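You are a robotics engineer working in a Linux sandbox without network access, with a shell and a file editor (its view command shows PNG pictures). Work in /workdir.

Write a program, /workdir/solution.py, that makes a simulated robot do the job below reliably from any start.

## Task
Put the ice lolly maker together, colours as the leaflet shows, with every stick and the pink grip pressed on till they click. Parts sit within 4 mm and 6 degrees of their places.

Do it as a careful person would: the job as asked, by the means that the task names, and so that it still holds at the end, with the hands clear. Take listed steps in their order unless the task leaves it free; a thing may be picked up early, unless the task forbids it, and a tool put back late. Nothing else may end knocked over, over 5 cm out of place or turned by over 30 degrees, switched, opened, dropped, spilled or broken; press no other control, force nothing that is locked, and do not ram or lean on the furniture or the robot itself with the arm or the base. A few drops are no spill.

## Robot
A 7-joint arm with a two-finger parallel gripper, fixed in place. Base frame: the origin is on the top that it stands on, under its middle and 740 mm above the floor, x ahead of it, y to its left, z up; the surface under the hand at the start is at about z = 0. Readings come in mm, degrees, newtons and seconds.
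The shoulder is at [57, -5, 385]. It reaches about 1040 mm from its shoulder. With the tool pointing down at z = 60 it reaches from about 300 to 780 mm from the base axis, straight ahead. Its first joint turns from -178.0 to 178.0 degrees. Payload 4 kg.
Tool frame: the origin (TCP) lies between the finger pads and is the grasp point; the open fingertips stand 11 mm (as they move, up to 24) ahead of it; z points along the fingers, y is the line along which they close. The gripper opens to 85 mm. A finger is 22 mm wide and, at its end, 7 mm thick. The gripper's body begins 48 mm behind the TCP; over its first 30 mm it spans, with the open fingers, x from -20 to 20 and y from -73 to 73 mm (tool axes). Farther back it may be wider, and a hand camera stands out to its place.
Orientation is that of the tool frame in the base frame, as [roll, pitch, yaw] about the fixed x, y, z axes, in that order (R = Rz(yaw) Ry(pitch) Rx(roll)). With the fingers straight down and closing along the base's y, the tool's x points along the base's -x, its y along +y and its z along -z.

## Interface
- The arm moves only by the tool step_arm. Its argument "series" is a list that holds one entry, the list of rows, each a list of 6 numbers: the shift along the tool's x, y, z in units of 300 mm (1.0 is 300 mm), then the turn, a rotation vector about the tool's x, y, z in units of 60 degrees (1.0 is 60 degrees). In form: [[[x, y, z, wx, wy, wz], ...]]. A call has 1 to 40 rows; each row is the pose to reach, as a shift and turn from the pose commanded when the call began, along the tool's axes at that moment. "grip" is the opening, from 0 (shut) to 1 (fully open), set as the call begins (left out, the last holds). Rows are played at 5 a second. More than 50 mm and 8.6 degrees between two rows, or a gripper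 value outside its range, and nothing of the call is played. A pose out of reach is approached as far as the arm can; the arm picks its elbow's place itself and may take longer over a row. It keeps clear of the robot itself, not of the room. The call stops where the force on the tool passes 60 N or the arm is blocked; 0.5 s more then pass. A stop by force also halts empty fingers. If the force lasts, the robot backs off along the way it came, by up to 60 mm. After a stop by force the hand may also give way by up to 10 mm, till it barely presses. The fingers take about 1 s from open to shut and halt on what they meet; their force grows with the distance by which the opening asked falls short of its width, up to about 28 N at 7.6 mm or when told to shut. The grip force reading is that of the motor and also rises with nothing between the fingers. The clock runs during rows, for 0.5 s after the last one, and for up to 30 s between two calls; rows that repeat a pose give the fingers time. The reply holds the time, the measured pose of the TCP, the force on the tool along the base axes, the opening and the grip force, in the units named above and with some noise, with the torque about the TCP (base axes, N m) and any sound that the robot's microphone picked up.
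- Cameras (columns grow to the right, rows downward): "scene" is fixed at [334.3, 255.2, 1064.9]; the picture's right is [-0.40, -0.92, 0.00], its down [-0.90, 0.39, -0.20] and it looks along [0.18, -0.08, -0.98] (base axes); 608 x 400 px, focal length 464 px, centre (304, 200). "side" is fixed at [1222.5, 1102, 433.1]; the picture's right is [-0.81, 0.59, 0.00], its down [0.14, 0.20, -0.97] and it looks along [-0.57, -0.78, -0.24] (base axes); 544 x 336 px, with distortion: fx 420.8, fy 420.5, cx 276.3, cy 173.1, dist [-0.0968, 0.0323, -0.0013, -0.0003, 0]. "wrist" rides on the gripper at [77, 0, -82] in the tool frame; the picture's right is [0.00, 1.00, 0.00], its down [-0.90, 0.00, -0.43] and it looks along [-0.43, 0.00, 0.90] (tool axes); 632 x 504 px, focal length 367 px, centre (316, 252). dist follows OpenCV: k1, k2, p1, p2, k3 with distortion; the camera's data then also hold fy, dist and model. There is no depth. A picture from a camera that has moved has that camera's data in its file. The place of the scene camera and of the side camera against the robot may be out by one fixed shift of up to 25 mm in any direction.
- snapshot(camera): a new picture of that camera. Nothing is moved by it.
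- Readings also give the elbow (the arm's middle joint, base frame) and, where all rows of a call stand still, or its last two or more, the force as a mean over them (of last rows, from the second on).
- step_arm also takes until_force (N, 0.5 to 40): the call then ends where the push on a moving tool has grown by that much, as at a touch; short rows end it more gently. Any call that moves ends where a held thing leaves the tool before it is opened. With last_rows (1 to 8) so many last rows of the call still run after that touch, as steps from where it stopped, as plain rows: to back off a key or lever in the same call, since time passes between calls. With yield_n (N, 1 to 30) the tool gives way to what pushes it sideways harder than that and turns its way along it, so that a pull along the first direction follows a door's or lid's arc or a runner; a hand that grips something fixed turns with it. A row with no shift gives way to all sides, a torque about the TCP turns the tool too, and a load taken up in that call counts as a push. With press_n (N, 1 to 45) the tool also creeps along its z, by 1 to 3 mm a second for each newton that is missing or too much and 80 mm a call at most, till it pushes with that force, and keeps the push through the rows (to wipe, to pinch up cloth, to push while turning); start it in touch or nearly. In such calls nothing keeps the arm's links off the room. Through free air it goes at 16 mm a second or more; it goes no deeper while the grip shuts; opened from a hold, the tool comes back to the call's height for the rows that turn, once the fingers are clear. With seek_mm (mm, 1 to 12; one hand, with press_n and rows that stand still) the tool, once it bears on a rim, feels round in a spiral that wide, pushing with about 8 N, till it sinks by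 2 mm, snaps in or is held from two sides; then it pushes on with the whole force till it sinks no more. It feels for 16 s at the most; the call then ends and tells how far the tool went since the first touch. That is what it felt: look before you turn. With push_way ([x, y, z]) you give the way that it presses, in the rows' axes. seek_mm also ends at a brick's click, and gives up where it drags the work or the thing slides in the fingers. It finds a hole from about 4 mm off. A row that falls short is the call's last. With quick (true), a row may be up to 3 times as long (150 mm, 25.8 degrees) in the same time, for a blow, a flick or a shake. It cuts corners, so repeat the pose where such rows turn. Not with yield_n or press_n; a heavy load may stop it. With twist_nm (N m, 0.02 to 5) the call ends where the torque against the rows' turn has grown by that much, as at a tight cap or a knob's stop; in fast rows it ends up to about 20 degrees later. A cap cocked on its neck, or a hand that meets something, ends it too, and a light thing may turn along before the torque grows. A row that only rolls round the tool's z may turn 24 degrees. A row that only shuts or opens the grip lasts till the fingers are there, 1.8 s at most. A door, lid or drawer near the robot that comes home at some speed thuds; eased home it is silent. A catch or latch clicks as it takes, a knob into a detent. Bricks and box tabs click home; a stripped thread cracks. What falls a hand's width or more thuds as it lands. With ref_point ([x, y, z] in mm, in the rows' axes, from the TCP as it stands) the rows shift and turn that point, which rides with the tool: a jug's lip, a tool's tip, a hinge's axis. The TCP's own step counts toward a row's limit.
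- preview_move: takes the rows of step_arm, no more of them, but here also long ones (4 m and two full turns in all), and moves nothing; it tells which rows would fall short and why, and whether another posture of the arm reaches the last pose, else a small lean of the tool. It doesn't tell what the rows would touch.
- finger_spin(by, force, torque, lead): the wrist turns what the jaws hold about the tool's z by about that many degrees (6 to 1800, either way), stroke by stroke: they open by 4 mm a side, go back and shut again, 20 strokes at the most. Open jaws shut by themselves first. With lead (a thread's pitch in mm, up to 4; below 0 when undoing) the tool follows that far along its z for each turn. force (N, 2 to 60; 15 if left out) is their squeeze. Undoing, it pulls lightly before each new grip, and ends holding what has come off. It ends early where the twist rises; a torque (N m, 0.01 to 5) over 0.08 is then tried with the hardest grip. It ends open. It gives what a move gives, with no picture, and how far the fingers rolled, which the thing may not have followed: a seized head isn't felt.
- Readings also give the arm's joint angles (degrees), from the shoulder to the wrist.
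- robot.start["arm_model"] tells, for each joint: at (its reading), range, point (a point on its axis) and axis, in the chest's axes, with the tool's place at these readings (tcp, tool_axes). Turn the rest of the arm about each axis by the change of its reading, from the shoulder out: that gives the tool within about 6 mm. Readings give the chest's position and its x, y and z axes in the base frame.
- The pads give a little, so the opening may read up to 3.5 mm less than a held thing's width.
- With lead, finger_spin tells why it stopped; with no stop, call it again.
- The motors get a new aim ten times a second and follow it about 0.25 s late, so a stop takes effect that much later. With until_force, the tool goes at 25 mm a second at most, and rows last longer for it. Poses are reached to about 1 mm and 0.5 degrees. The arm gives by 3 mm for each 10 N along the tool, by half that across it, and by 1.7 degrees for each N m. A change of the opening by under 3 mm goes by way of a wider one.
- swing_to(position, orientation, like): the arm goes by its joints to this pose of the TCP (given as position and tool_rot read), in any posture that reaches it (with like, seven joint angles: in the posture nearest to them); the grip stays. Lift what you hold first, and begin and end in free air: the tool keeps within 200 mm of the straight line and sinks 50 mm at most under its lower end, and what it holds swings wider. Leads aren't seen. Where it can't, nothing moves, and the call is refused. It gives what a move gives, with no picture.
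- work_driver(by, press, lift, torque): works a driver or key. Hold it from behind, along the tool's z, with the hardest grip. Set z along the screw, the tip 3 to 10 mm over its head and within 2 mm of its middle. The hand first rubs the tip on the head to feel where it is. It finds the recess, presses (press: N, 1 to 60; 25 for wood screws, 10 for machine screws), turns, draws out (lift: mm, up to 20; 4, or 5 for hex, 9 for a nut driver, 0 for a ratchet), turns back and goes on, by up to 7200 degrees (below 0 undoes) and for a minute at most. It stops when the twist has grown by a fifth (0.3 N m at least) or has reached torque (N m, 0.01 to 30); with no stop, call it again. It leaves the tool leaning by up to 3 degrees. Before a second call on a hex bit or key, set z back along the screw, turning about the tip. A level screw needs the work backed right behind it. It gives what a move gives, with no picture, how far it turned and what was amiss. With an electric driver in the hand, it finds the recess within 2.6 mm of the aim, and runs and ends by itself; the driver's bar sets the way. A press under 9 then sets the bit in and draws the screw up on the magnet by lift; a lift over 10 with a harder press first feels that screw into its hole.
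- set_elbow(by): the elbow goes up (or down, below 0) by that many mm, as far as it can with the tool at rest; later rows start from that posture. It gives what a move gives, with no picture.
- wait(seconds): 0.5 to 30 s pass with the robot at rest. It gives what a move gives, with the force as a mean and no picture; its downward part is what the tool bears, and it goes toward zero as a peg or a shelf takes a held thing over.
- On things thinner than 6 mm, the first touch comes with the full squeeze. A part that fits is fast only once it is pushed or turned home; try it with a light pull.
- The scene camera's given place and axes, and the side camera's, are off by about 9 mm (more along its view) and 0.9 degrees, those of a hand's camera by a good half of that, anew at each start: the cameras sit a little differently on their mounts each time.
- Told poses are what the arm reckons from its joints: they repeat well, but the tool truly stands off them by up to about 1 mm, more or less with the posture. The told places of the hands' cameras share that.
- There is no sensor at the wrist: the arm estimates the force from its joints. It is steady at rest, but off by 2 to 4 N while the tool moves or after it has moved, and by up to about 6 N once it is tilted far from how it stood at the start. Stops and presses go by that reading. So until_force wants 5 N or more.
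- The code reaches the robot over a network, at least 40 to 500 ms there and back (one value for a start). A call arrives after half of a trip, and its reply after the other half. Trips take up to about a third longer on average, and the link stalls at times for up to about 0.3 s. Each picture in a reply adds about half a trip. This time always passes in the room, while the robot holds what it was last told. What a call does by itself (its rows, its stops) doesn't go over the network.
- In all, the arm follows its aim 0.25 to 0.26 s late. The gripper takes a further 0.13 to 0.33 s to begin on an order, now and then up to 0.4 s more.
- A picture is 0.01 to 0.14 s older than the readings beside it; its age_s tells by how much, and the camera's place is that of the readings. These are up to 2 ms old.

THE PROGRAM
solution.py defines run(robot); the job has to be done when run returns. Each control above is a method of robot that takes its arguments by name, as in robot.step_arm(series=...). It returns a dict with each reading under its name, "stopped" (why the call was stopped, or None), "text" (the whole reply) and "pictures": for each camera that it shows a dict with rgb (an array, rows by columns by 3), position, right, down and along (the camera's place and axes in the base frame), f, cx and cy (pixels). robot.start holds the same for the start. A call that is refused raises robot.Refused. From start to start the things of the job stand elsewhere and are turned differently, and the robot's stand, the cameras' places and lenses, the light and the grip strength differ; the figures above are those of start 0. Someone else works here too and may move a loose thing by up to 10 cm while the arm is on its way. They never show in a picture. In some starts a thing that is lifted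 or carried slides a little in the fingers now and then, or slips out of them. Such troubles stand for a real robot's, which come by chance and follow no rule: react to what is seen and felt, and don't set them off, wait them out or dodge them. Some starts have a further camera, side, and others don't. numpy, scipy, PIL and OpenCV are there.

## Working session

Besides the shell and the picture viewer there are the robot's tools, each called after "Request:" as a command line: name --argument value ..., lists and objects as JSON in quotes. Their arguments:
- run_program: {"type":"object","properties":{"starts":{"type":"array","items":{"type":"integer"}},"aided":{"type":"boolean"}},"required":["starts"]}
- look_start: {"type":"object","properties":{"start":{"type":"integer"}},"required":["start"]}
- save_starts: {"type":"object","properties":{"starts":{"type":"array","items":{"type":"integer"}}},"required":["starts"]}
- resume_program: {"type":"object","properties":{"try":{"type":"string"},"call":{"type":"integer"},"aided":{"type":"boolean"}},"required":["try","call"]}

Start 0 reads:
t: 0.0
position: [543.3, -12.5, 282.4]
tool_rot: [-180.0, 0.1, 180.0]
wrist_force: [0.0, 0.0, 0.0]
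torque: [0.0, 0.0, 0.0]
opening: 85.2
grasp_force: 0.0
joint angles: [-33.2, 41.8, -55.2, 88.6, 36.0, 68.7, 151.4]
elbow: [287.1, -158.0, 702.1]
chest position: [0.0, 0.0, 384.9]
chest axes: [[1.0, -0.0002, 0.0], [0.0002, 1.0, 0.0], [0.0, 0.0, 1.0]]
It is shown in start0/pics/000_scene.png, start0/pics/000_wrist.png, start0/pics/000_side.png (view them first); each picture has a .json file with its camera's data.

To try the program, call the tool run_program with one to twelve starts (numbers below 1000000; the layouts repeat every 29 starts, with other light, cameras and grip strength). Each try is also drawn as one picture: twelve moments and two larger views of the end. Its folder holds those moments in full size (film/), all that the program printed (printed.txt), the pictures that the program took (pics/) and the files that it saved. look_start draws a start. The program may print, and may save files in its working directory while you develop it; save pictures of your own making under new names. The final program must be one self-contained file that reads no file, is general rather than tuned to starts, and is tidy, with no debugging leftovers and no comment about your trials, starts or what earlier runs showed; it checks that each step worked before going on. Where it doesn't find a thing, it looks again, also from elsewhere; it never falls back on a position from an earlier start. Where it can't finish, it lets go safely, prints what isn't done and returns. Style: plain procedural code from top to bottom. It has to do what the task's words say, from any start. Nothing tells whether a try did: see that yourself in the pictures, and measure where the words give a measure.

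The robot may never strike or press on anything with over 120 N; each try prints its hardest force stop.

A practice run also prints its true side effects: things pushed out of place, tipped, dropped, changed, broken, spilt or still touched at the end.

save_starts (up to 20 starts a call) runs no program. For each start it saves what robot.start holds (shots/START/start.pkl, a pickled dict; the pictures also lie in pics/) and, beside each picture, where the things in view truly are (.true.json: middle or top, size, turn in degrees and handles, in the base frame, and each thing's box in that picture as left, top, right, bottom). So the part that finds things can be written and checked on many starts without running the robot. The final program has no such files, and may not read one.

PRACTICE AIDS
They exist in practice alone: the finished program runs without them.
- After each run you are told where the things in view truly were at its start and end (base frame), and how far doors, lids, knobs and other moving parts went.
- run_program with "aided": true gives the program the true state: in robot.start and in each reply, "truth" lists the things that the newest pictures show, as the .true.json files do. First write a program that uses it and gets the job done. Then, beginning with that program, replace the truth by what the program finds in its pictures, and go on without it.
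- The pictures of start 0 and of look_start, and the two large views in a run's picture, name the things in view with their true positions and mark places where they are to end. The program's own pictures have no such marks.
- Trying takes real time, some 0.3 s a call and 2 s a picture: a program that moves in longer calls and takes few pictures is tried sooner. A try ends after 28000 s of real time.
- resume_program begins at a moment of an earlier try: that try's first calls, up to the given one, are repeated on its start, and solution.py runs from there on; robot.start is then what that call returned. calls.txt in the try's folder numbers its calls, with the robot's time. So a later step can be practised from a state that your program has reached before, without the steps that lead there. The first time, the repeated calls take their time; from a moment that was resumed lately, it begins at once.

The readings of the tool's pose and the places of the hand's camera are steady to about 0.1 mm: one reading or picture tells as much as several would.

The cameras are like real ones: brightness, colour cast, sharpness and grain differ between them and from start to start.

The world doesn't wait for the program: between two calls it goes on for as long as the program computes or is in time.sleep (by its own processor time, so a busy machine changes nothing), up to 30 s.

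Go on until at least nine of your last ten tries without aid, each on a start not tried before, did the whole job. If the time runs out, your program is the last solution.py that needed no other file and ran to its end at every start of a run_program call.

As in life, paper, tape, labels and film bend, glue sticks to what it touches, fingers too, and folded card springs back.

```bash
cd /workdir; ls -laR . | head -50; cat start0/pics/*.json; nproc; free -g; python3 -c "import cv2,scipy,numpy;print(cv2.__version__,scipy.__version__,numpy.__version__)"
```

```text
.:
total 16
drwxr-xr-x  4 agent agent 4096 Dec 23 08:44 .
drwxr-xr-x 22 root  root  4096 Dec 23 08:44 ..
drwxr-xr-x  2 agent agent 4096 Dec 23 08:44 pics
drwxr-xr-x  3 agent agent 4096 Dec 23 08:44 start0

./pics:
total 8
drwxr-xr-x 2 agent agent 4096 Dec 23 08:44 .
drwxr-xr-x 4 agent agent 4096 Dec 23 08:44 ..

./start0:
total 12
drwxr-xr-x 3 agent agent 4096 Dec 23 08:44 .
drwxr-xr-x 4 agent agent 4096 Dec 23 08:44 ..
drwxr-xr-x 2 agent agent 4096 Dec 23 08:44 pics

./start0/pics:
total 968
drwxr-xr-x 2 agent agent   4096 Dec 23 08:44 .
drwxr-xr-x 3 agent agent   4096 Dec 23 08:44 ..
-rw-r--r-- 1 agent agent    197 Jan  1  1970 000_scene.json
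-rw-r--r-- 1 agent agent 353019 Jan  1  1970 000_scene.png
-rw-r--r-- 1 agent agent    274 Jan  1  1970 000_side.json
-rw-r--r-- 1 agent agent 224121 Jan  1  1970 000_side.png
-rw-r--r-- 1 agent agent    189 Jan  1  1970 000_wrist.json
-rw-r--r-- 1 agent agent 385317 Jan  1  1970 000_wrist.png
{"position": [334.3, 255.2, 1064.9], "right": [-0.4022, -0.9156, 0.0], "down": [-0.8972, 0.3941, -0.1993], "along": [0.1825, -0.0802, -0.9799], "f": 464.0, "cx": 304.0, "cy": 200.0, "age_s": 0.044}{"position": [1222.5, 1102.0, 433.1], "right": [-0.808, 0.5892, 0.0], "down": [0.1423, 0.1952, -0.9704], "along": [-0.5718, -0.784, -0.2416], "f": 420.8, "cx": 276.3, "cy": 173.1, "fy": 420.5, "dist": [-0.0968, 0.0323, -0.0013, -0.0003, 0], "model": "radial", "age_s": 0.04}{"position": [466.2, -12.2, 363.7], "right": [0.001, 1.0, -0.0], "down": [0.9026, -0.001, 0.4304], "along": [0.4304, -0.0005, -0.9026], "f": 367.4, "cx": 316.0, "cy": 252.0, "age_s": 0.036}2
               total        used        free      shared  buff/cache   available
Mem:               3           0           3           0           0           3
Swap:              0           0           0
4.12.0 1.16.1 2.3.5
```

View /workdir/start0/pics/000_scene.png

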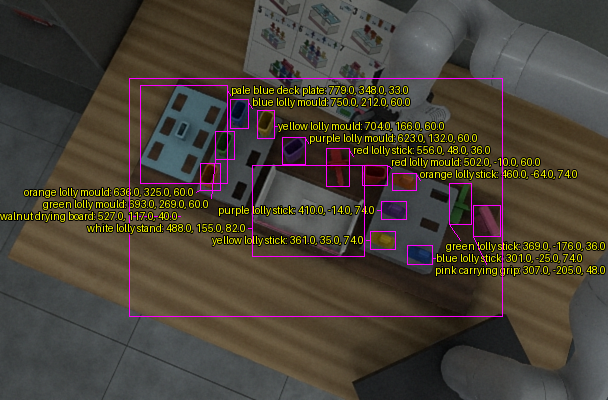

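View /workdir/start0/pics/000_wrist.png

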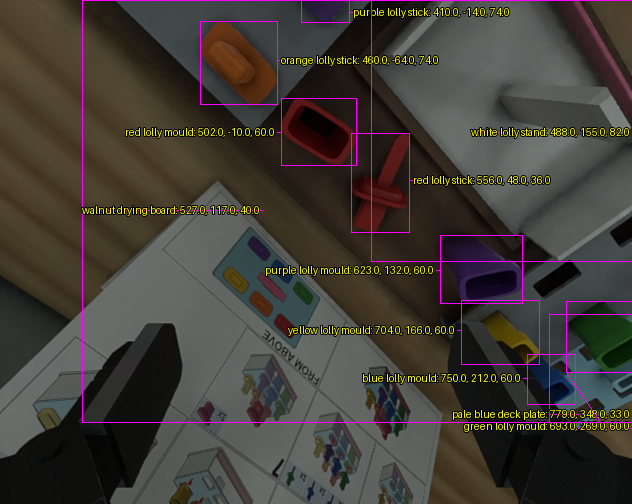

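View /workdir/start0/pics/000_side.png

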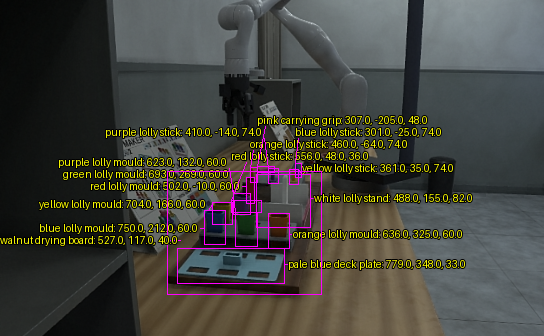

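Request:
save_starts --starts '[0,1,2,3,4,5,6,7,8,9,10,11,12,13,14,15,16,17,18,19]'

```text
shots/0: start.pkl, pics/000_scene.true.json, pics/000_wrist.true.json, pics/000_side.true.json
shots/1: start.pkl, pics/000_scene.true.json, pics/000_wrist.true.json, pics/000_side.true.json
shots/2: start.pkl, pics/000_scene.true.json, pics/000_wrist.true.json, pics/000_side.true.json
shots/3: start.pkl, pics/000_scene.true.json, pics/000_wrist.true.json, pics/000_side.true.json
shots/4: start.pkl, pics/000_scene.true.json, pics/000_wrist.true.json, pics/000_side.true.json
shots/5: start.pkl, pics/000_scene.true.json, pics/000_wrist.true.json, pics/000_side.true.json
shots/6: start.pkl, pics/000_scene.true.json, pics/000_wrist.true.json, pics/000_side.true.json
shots/7: start.pkl, pics/000_scene.true.json, pics/000_wrist.true.json, pics/000_side.true.json
shots/8: start.pkl, pics/000_scene.true.json, pics/000_wrist.true.json, pics/000_side.true.json
shots/9: start.pkl, pics/000_scene.true.json, pics/000_wrist.true.json, pics/000_side.true.json
shots/10: start.pkl, pics/000_scene.true.json, pics/000_wrist.true.json, pics/000_side.true.json
shots/11: start.pkl, pics/000_scene.true.json, pics/000_wrist.true.json, pics/000_side.true.json
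shots/12: start.pkl, pics/000_scene.true.json, pics/000_wrist.true.json, pics/000_side.true.json
shots/13: start.pkl, pics/000_scene.true.json, pics/000_wrist.true.json, pics/000_side.true.json
shots/14: start.pkl, pics/000_scene.true.json, pics/000_wrist.true.json, pics/000_side.true.json
shots/15: start.pkl, pics/000_scene.true.json, pics/000_wrist.true.json, pics/000_side.true.json
shots/16: start.pkl, pics/000_scene.true.json, pics/000_wrist.true.json, pics/000_side.true.json
shots/17: start.pkl, pics/000_scene.true.json, pics/000_wrist.true.json, pics/000_side.true.json
shots/18: start.pkl, pics/000_scene.true.json, pics/000_wrist.true.json, pics/000_side.true.json
shots/19: start.pkl, pics/000_scene.true.json, pics/000_wrist.true.json, pics/000_side.true.json
```

Request:
save_starts --starts '[20,21,22,23,24,25,26,27,28]'

```text
shots/20: start.pkl, pics/000_scene.true.json, pics/000_wrist.true.json, pics/000_side.true.json
shots/21: start.pkl, pics/000_scene.true.json, pics/000_wrist.true.json, pics/000_side.true.json
shots/22: start.pkl, pics/000_scene.true.json, pics/000_wrist.true.json, pics/000_side.true.json
shots/23: start.pkl, pics/000_scene.true.json, pics/000_wrist.true.json, pics/000_side.true.json
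shots/24: start.pkl, pics/000_scene.true.json, pics/000_wrist.true.json, pics/000_side.true.json
shots/25: start.pkl, pics/000_scene.true.json, pics/000_wrist.true.json, pics/000_side.true.json
shots/26: start.pkl, pics/000_scene.true.json, pics/000_wrist.true.json, pics/000_side.true.json
shots/27: start.pkl, pics/000_scene.true.json, pics/000_wrist.true.json, pics/000_side.true.json
shots/28: start.pkl, pics/000_scene.true.json, pics/000_wrist.true.json, pics/000_side.true.json
```

```bash
cd /workdir; ls shots/0 shots/0/pics; cat shots/0/pics/000_scene.true.json; echo; python3 -c "
import pickle
d=pickle.load(open('shots/0/start.pkl','rb'))
for k,v in d.items():
    if k=='pictures':
        for c,p in v.items(): print(c,{a:(b if a!='rgb' else b.shape) for a,b in p.items()})
    else: print(k,v)
"
```

```text
shots/0:
pics
start.pkl

shots/0/pics:
000_scene.json
000_scene.png
000_scene.true.json
000_side.json
000_side.png
000_side.true.json
000_wrist.json
000_wrist.png
000_wrist.true.json
{"time_s": 0.0, "things": [{"name": "pale blue deck plate", "centre": [779.0, 348.0, 33.0], "size": [214.0, 132.0, 26.0], "yaw": -45.0, "tilt": 0, "foot_top_z": [20.0, 46.0], "box": [140, 85, 227, 183]}, {"name": "red lolly mould", "centre": [502.0, -10.0, 60.0], "size": [50.0, 28.0, 80.0], "yaw": -121.0, "tilt": 0, "foot_top_z": [20.0, 100.0], "box": [362, 165, 387, 185]}, {"name": "orange lolly mould", "centre": [636.0, 325.0, 60.0], "size": [50.0, 28.0, 80.0], "yaw": -45.0, "tilt": 0, "foot_top_z": [20.0, 100.0], "box": [200, 163, 220, 190]}, {"name": "yellow lolly mould", "centre": [704.0, 166.0, 60.0], "size": [50.0, 28.0, 80.0], "yaw": -45.0, "tilt": 0, "foot_top_z": [20.0, 100.0], "box": [257, 110, 274, 138]}, {"name": "green lolly mould", "centre": [693.0, 269.0, 60.0], "size":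 [50.0, 28.0, 80.0], "yaw": -45.0, "tilt": 0, "foot_top_z": [20.0, 100.0], "box": [215, 131, 234, 159]}, {"name": "blue lolly mould", "centre": [750.0, 212.0, 60.0], "size": [50.0, 28.0, 80.0], "yaw": -45.0, "tilt": 0, "foot_top_z": [20.0, 100.0], "box": [230, 99, 248, 128]}, {"name": "purple lolly mould", "centre": [623.0, 132.0, 60.0], "size": [50.0, 28.0, 80.0], "yaw": -77.0, "tilt": 0, "foot_top_z": [20.0, 100.0], "box": [282, 137, 305, 164]}, {"name": "red lolly stick", "centre": [556.0, 48.0, 36.0], "size": [52.0, 29.0, 97.0], "yaw": 74.0, "tilt": 102, "foot_top_z": [12.0, 61.0], "box": [326, 148, 349, 186]}, {"name": "orange lolly stick", "centre": [460.0, -64.0, 74.0], "size": [52.0, 29.0, 97.0], "yaw": -135.0, "tilt": 0, "foot_top_z": [25.0, 122.0], "box": [392, 173, 416, 190]}, {"name": "yellow lolly stick", "centre": [361.0, 35.0, 74.0], "size": [52.0, 29.0, 97.0], "yaw": -135.0, "tilt": 0, "foot_top_z": [25.0, 122.0], "box": [370, 231, 395, 249]}, {"name": "green lolly stick", "centre": [369.0, -176.0, 36.0], "size": [52.0, 29.0, 97.0], "yaw": -133.0, "tilt": 102, "foot_top_z": [12.0, 61.0], "box": [449, 183, 471, 224]}, {"name": "blue lolly stick", "centre": [301.0, -25.0, 74.0], "size": [52.0, 29.0, 97.0], "yaw": -135.0, "tilt": 0, "foot_top_z": [25.0, 122.0], "box": [407, 245, 432, 264]}, {"name": "purple lolly stick", "centre": [410.0, -14.0, 74.0], "size": [52.0, 29.0, 97.0], "yaw": -135.0, "tilt": 0, "foot_top_z": [25.0, 122.0], "box": [381, 201, 406, 219]}, {"name": "pink carrying grip", "centre": [307.0, -205.0, 48.0], "size": [72.0, 22.0, 56.0], "yaw": 179.0, "tilt": 0, "foot_top_z": [20.0, 76.0], "box": [473, 205, 500, 236]}, {"name": "walnut drying board", "centre": [527.0, 117.0, 40.0], "size": [830.0, 280.0, 80.0], "yaw": -135.0, "tilt": 0, "foot_top_z":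 [0.0, 80.0], "box": [129, 78, 502, 316]}, {"name": "white lolly stand", "centre": [488.0, 155.0, 82.0], "size": [216.0, 132.0, 124.0], "yaw": -135.0, "tilt": 0, "foot_top_z": [20.0, 144.0], "box": [252, 165, 364, 256]}]}
stopped None
text t: 0.0
position: [543.3, -12.5, 282.4]
tool_rot: [-180.0, 0.1, 180.0]
wrist_force: [0.0, 0.0, 0.0]
torque: [0.0, 0.0, 0.0]
opening: 85.2
grasp_force: 0.0
joint angles: [-33.2, 41.8, -55.2, 88.6, 36.0, 68.7, 151.4]
elbow: [287.1, -158.0, 702.1]
chest position: [0.0, 0.0, 384.9]
chest axes: [[1.0, -0.0002, 0.0], [0.0002, 1.0, 0.0], [0.0, 0.0, 1.0]]
t 0.0
position [543.3, -12.5, 282.4]
tool_rot [-180.0, 0.1, 180.0]
wrist_force [0.0, 0.0, 0.0]
torque [0.0, 0.0, 0.0]
opening 85.2
grasp_force 0.0
joint angles [-33.2, 41.8, -55.2, 88.6, 36.0, 68.7, 151.4]
elbow [287.1, -158.0, 702.1]
chest position [0.0, 0.0, 384.9]
chest axes [[1.0, -0.0002, 0.0], [0.0002, 1.0, 0.0], [0.0, 0.0, 1.0]]
scene {'position': array([ 334.3,  255.2, 1064.9]), 'right': array([-0.4022, -0.9156,  0.    ]), 'down': array([-0.8972,  0.3941, -0.1993]), 'along': array([ 0.1825, -0.0802, -0.9799]), 'f': 464.0, 'cx': 304.0, 'cy': 200.0, 'age_s': 0.044, 'rgb': (400, 608, 3)}
wrist {'position': array([466.2, -12.2, 363.7]), 'right': array([ 0.001,  1.   , -0.   ]), 'down': array([ 0.9026, -0.001 ,  0.4304]), 'along': array([ 4.304e-01, -5.000e-04, -9.026e-01]), 'f': 367.4, 'cx': 316.0, 'cy': 252.0, 'age_s': 0.036, 'rgb': (504, 632, 3)}
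side {'position': array([1222.5, 1102. ,  433.1]), 'right': array([-0.808 ,  0.5892,  0.    ]), 'down': array([ 0.1423,  0.1952, -0.9704]), 'along': array([-0.5718, -0.784 , -0.2416]), 'f': 420.8, 'cx': 276.3, 'cy': 173.1, 'fy': 420.5, 'dist': array([-0.0968,  0.0323, -0.0013, -0.0003,  0.    ]), 'model': 'radial', 'age_s': 0.04, 'rgb': (336, 544, 3)}
arm_model {'at': [-33.15, 41.77, -55.18, 88.6, 35.98, 68.71, 151.44], 'range': [[-175.0, 175.0], [-126.0, 126.0], [-175.0, 175.0], [2.0, 145.0], [-175.0, 175.0], [-117.0, 117.0], [-175.0, 175.0]], 'point': [[60.0, 0.0, -128.3], [57.1, -4.5, 0.0], [170.9, -86.5, 156.9], [287.0, -157.9, 317.3], [456.4, -59.9, 245.4], [543.0, -12.6, 207.0], [543.2, -12.5, 39.5]], 'axis': [[0.0, 0.0, 1.0], [0.5469, 0.8372, 0.0], [-0.5577, 0.3643, -0.7458], [-0.2004, 0.8129, 0.5469], [-0.8188, -0.4455, 0.362], [-0.4782, 0.8783, -0.0009], [-0.0013, 0.0003, 1.0]], 'slides': [False, False, False, False, False, False, False], 'tcp': [543.3, -12.5, -102.5], 'tool_axes': [[-1.0, -0.0001, -0.0013], [-0.0001, 1.0, -0.0003], [0.0013, -0.0003, -1.0]]}
```

```bash
cd /workdir; mkdir -p v; cat > up.py <<'E'
import sys,cv2,numpy as np
def up(src,dst,s=2,box=None,gain=1.0):
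    im=cv2.imread(src)
    if box: im=im[box[1]:box[3],box[0]:box[2]]
    im=cv2.resize(im,None,fx=s,fy=s,interpolation=cv2.INTER_CUBIC)
    im=np.clip(im.astype(float)*gain,0,255).astype(np.uint8)
    cv2.imwrite(dst,im)
if __name__=='__main__':
    a=sys.argv
    up(a[1],a[2],float(a[3]),[int(x) for x in a[4].split(',')] if len(a)>4 and a[4]!='-' else None,float(a[5]) if len(a)>5 else 1)
E
python3 up.py shots/0/pics/000_scene.png v/a.png 3.5 110,0,530,320 1.7
python3 up.py shots/0/pics/000_wrist.png v/b.png 2.2 - 1.7
python3 up.py shots/0/pics/000_side.png v/c.png 5 100,90,360,310 1.7
```

```text
(no output)
```

View /workdir/v/a.png

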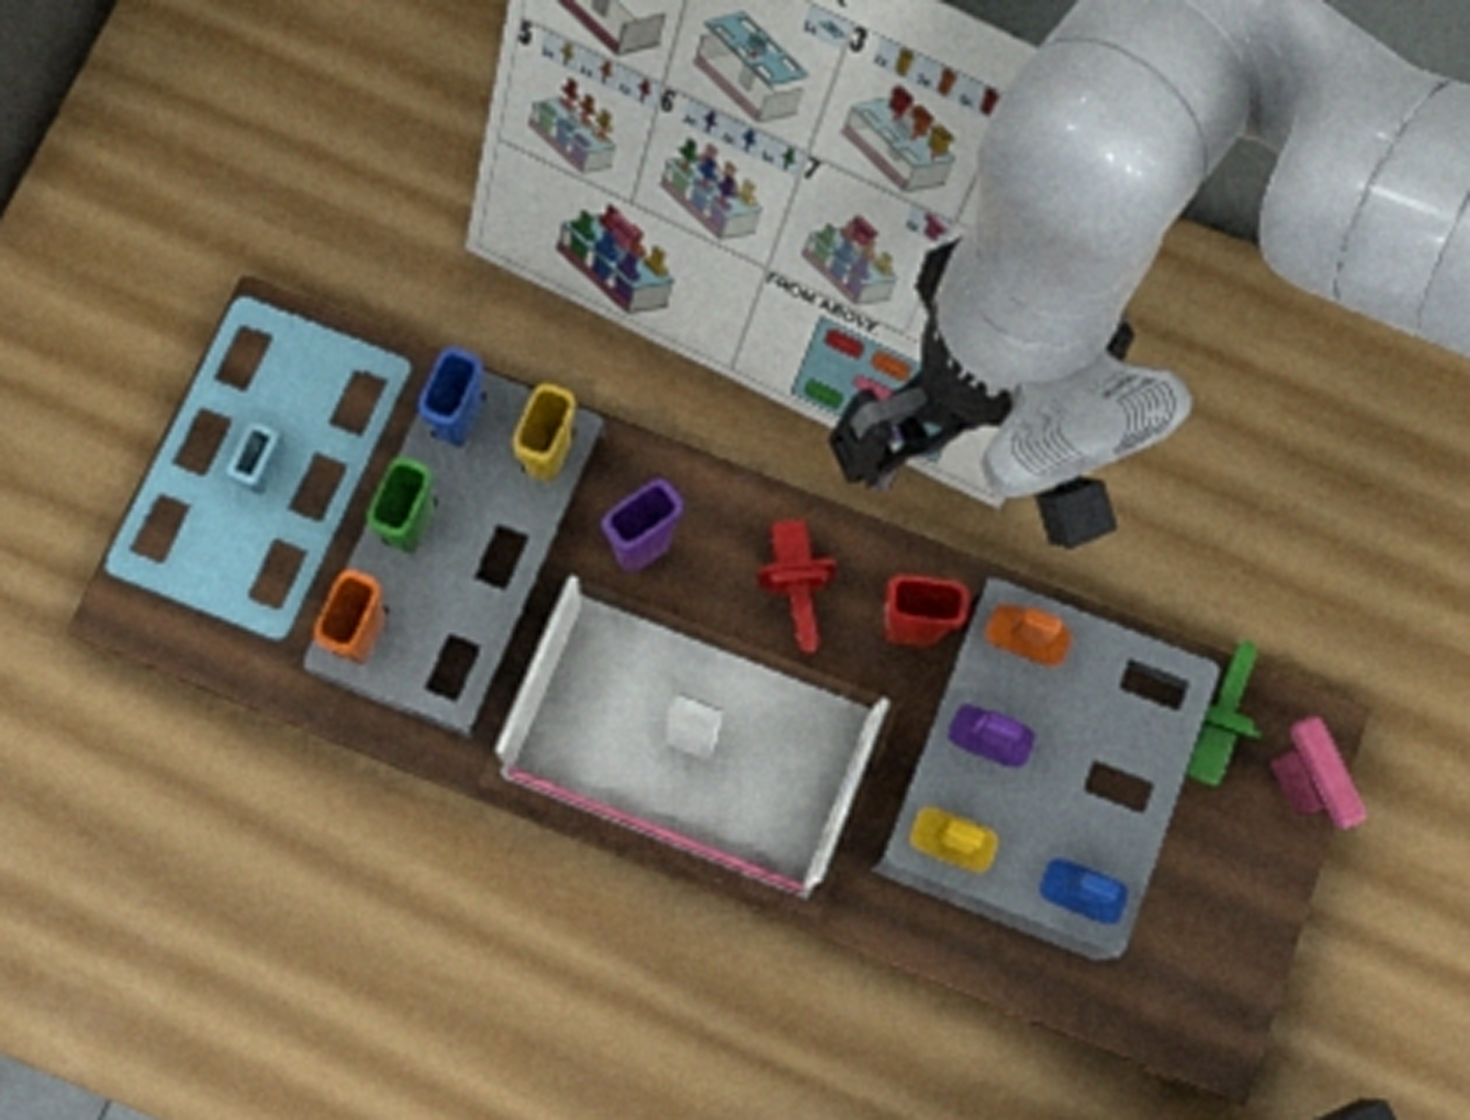

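View /workdir/v/b.png

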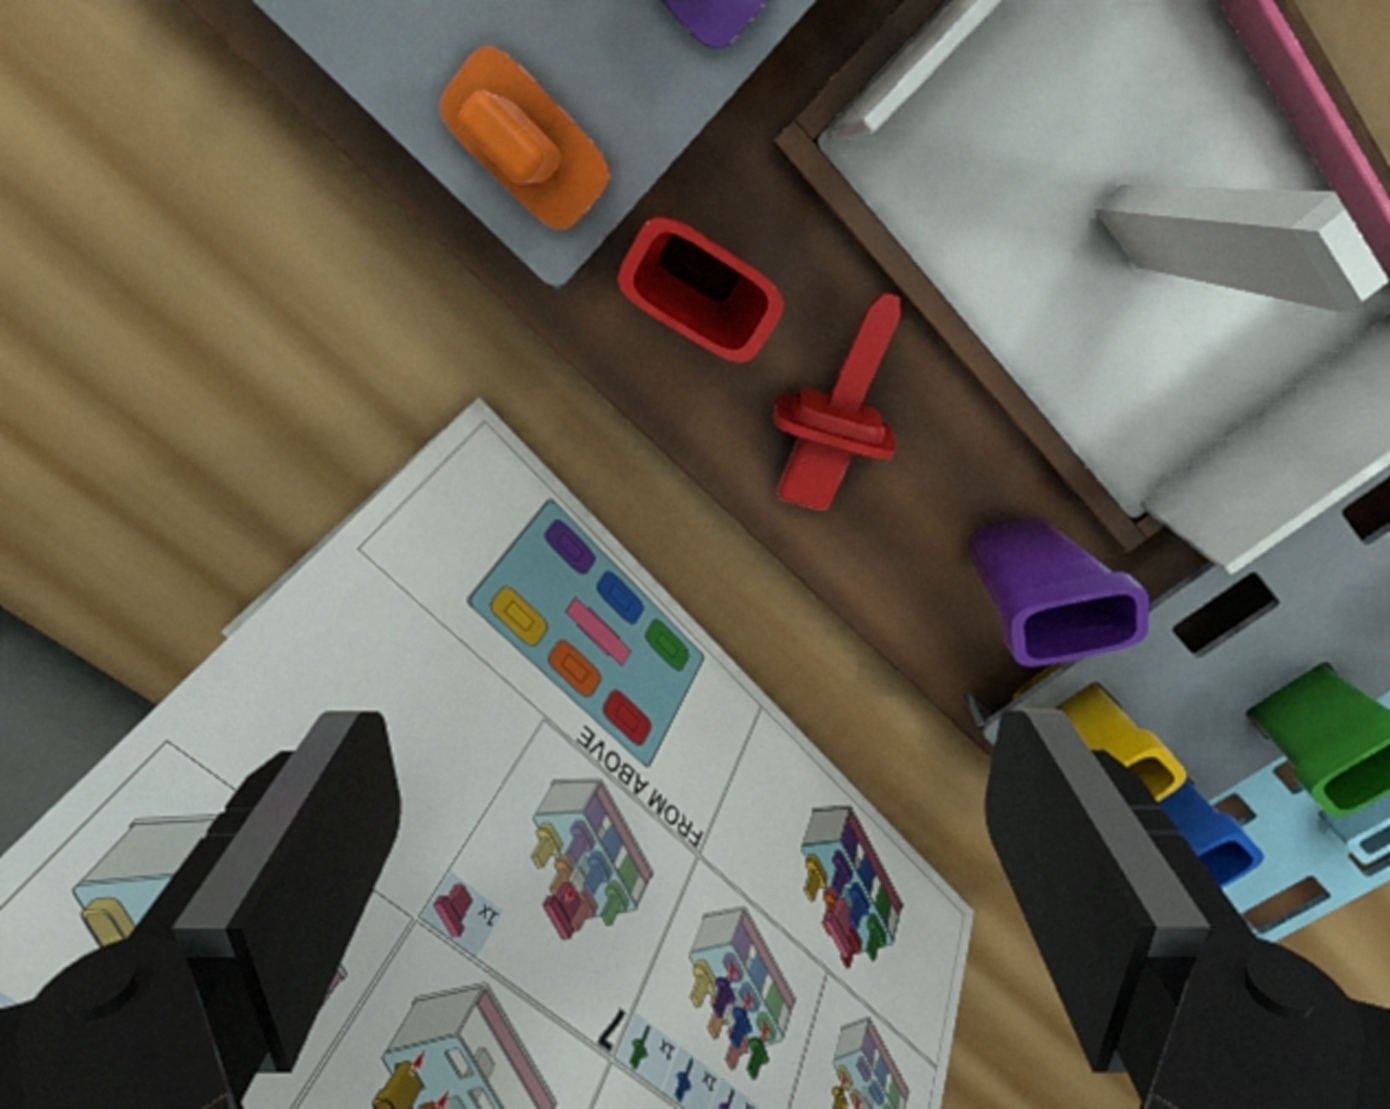

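View /workdir/v/c.png

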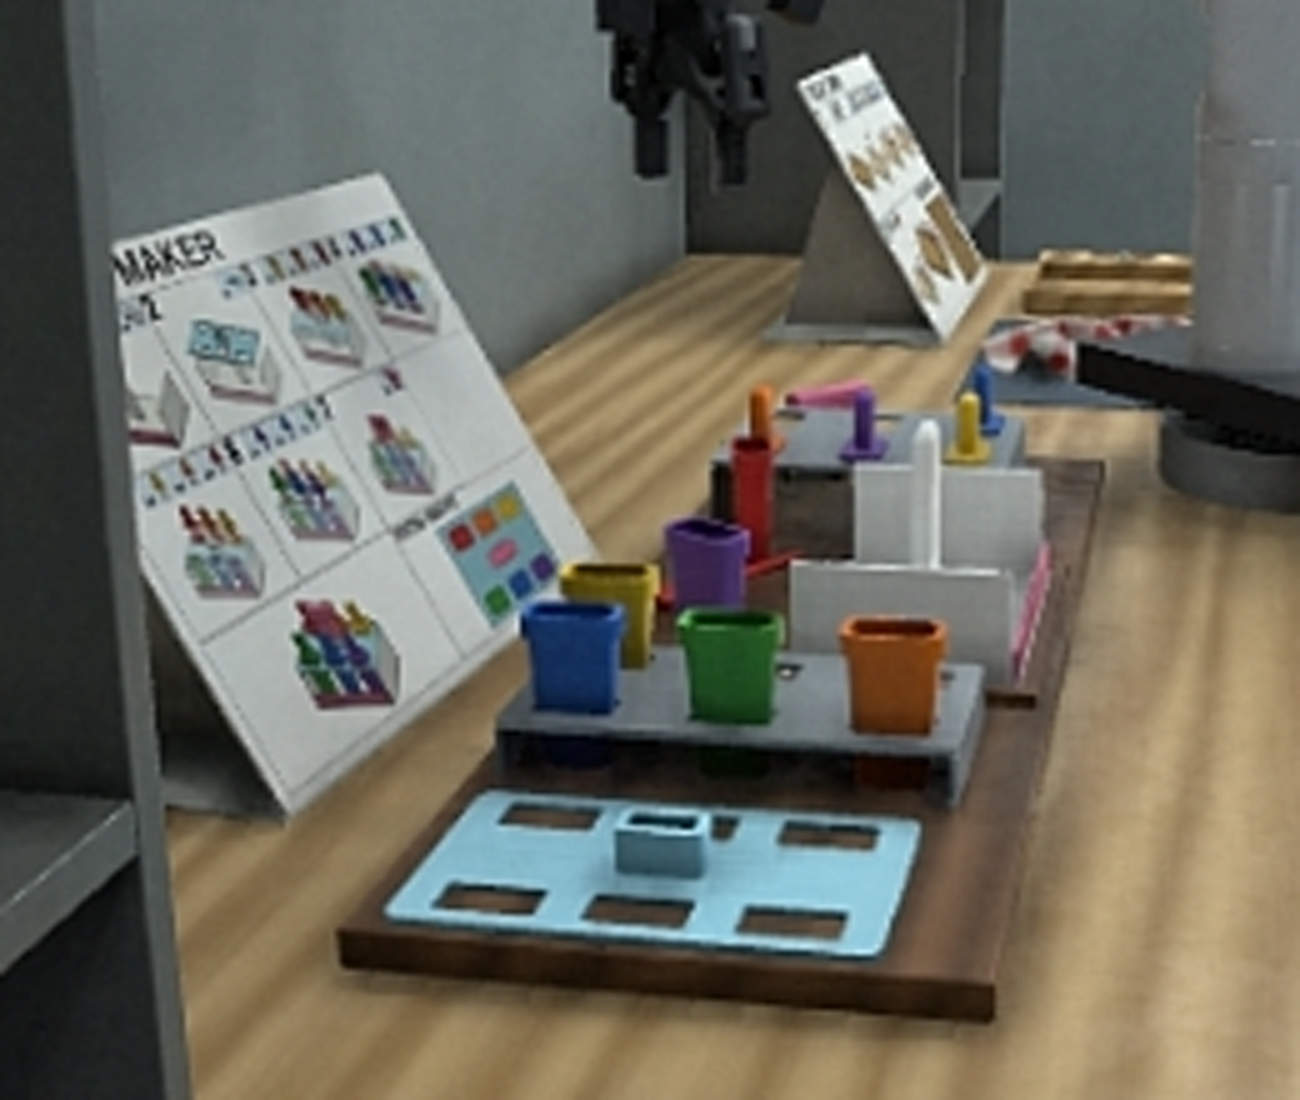

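```bash
cd /workdir; cat > mont.py <<'E'
import cv2,numpy as np,json
for g in range(5):
    ims=[]
    for s in range(g*6,g*6+6):
        if s>28: ims.append(np.zeros_like(ims[0])); continue
        im=cv2.imread(f'shots/{s}/pics/000_scene.png')
        im=np.clip(im*(110/np.mean(im)),0,255).astype(np.uint8)
        im=cv2.resize(im,(790,520),interpolation=cv2.INTER_CUBIC)
        cv2.putText(im,str(s),(10,30),0,1,(0,255,255),2)
        ims.append(im)
    cv2.imwrite(f'v/m{g}.png',np.vstack([np.hstack(ims[i:i+2]) for i in (0,2,4)]))
E
python3 mont.py; python3 - <<'E'
import json,pickle,numpy as np,os
for s in range(29):
    T={}
    for c in ('scene','wrist','side'):
        f=f'/workdir/shots/{s}/pics/000_{c}.true.json'
        if os.path.exists(f):
            for t in json.load(open(f))['things']: T[t['name']]=t
    d=pickle.load(open(f'/workdir/shots/{s}/start.pkl','rb'))
    b=[t for n,t in T.items() if 'board' in n][0]
    st=[t for n,t in T.items() if 'stand' in n][0]
    print(s,len(T),list(d['pictures']),d['position'],d['tool_rot'],b['name'],b['centre'],b['size'],b['yaw'],st['centre'],st['yaw'],st['size'], d['pictures']['scene']['position'], d['pictures']['wrist']['f'], d['pictures']['scene']['f'])
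E
```

```text
0 16 ['scene', 'wrist', 'side'] [543.3, -12.5, 282.4] [-180.0, 0.1, 180.0] walnut drying board [527.0, 117.0, 40.0] [830.0, 280.0, 80.0] -135.0 [488.0, 155.0, 82.0] -135.0 [216.0, 132.0, 124.0] [ 334.3  255.2 1064.9] 367.4 464.0Traceback (most recent call last):
  File "<stdin>", line 10, in <module>
IndexError: list index out of range
```

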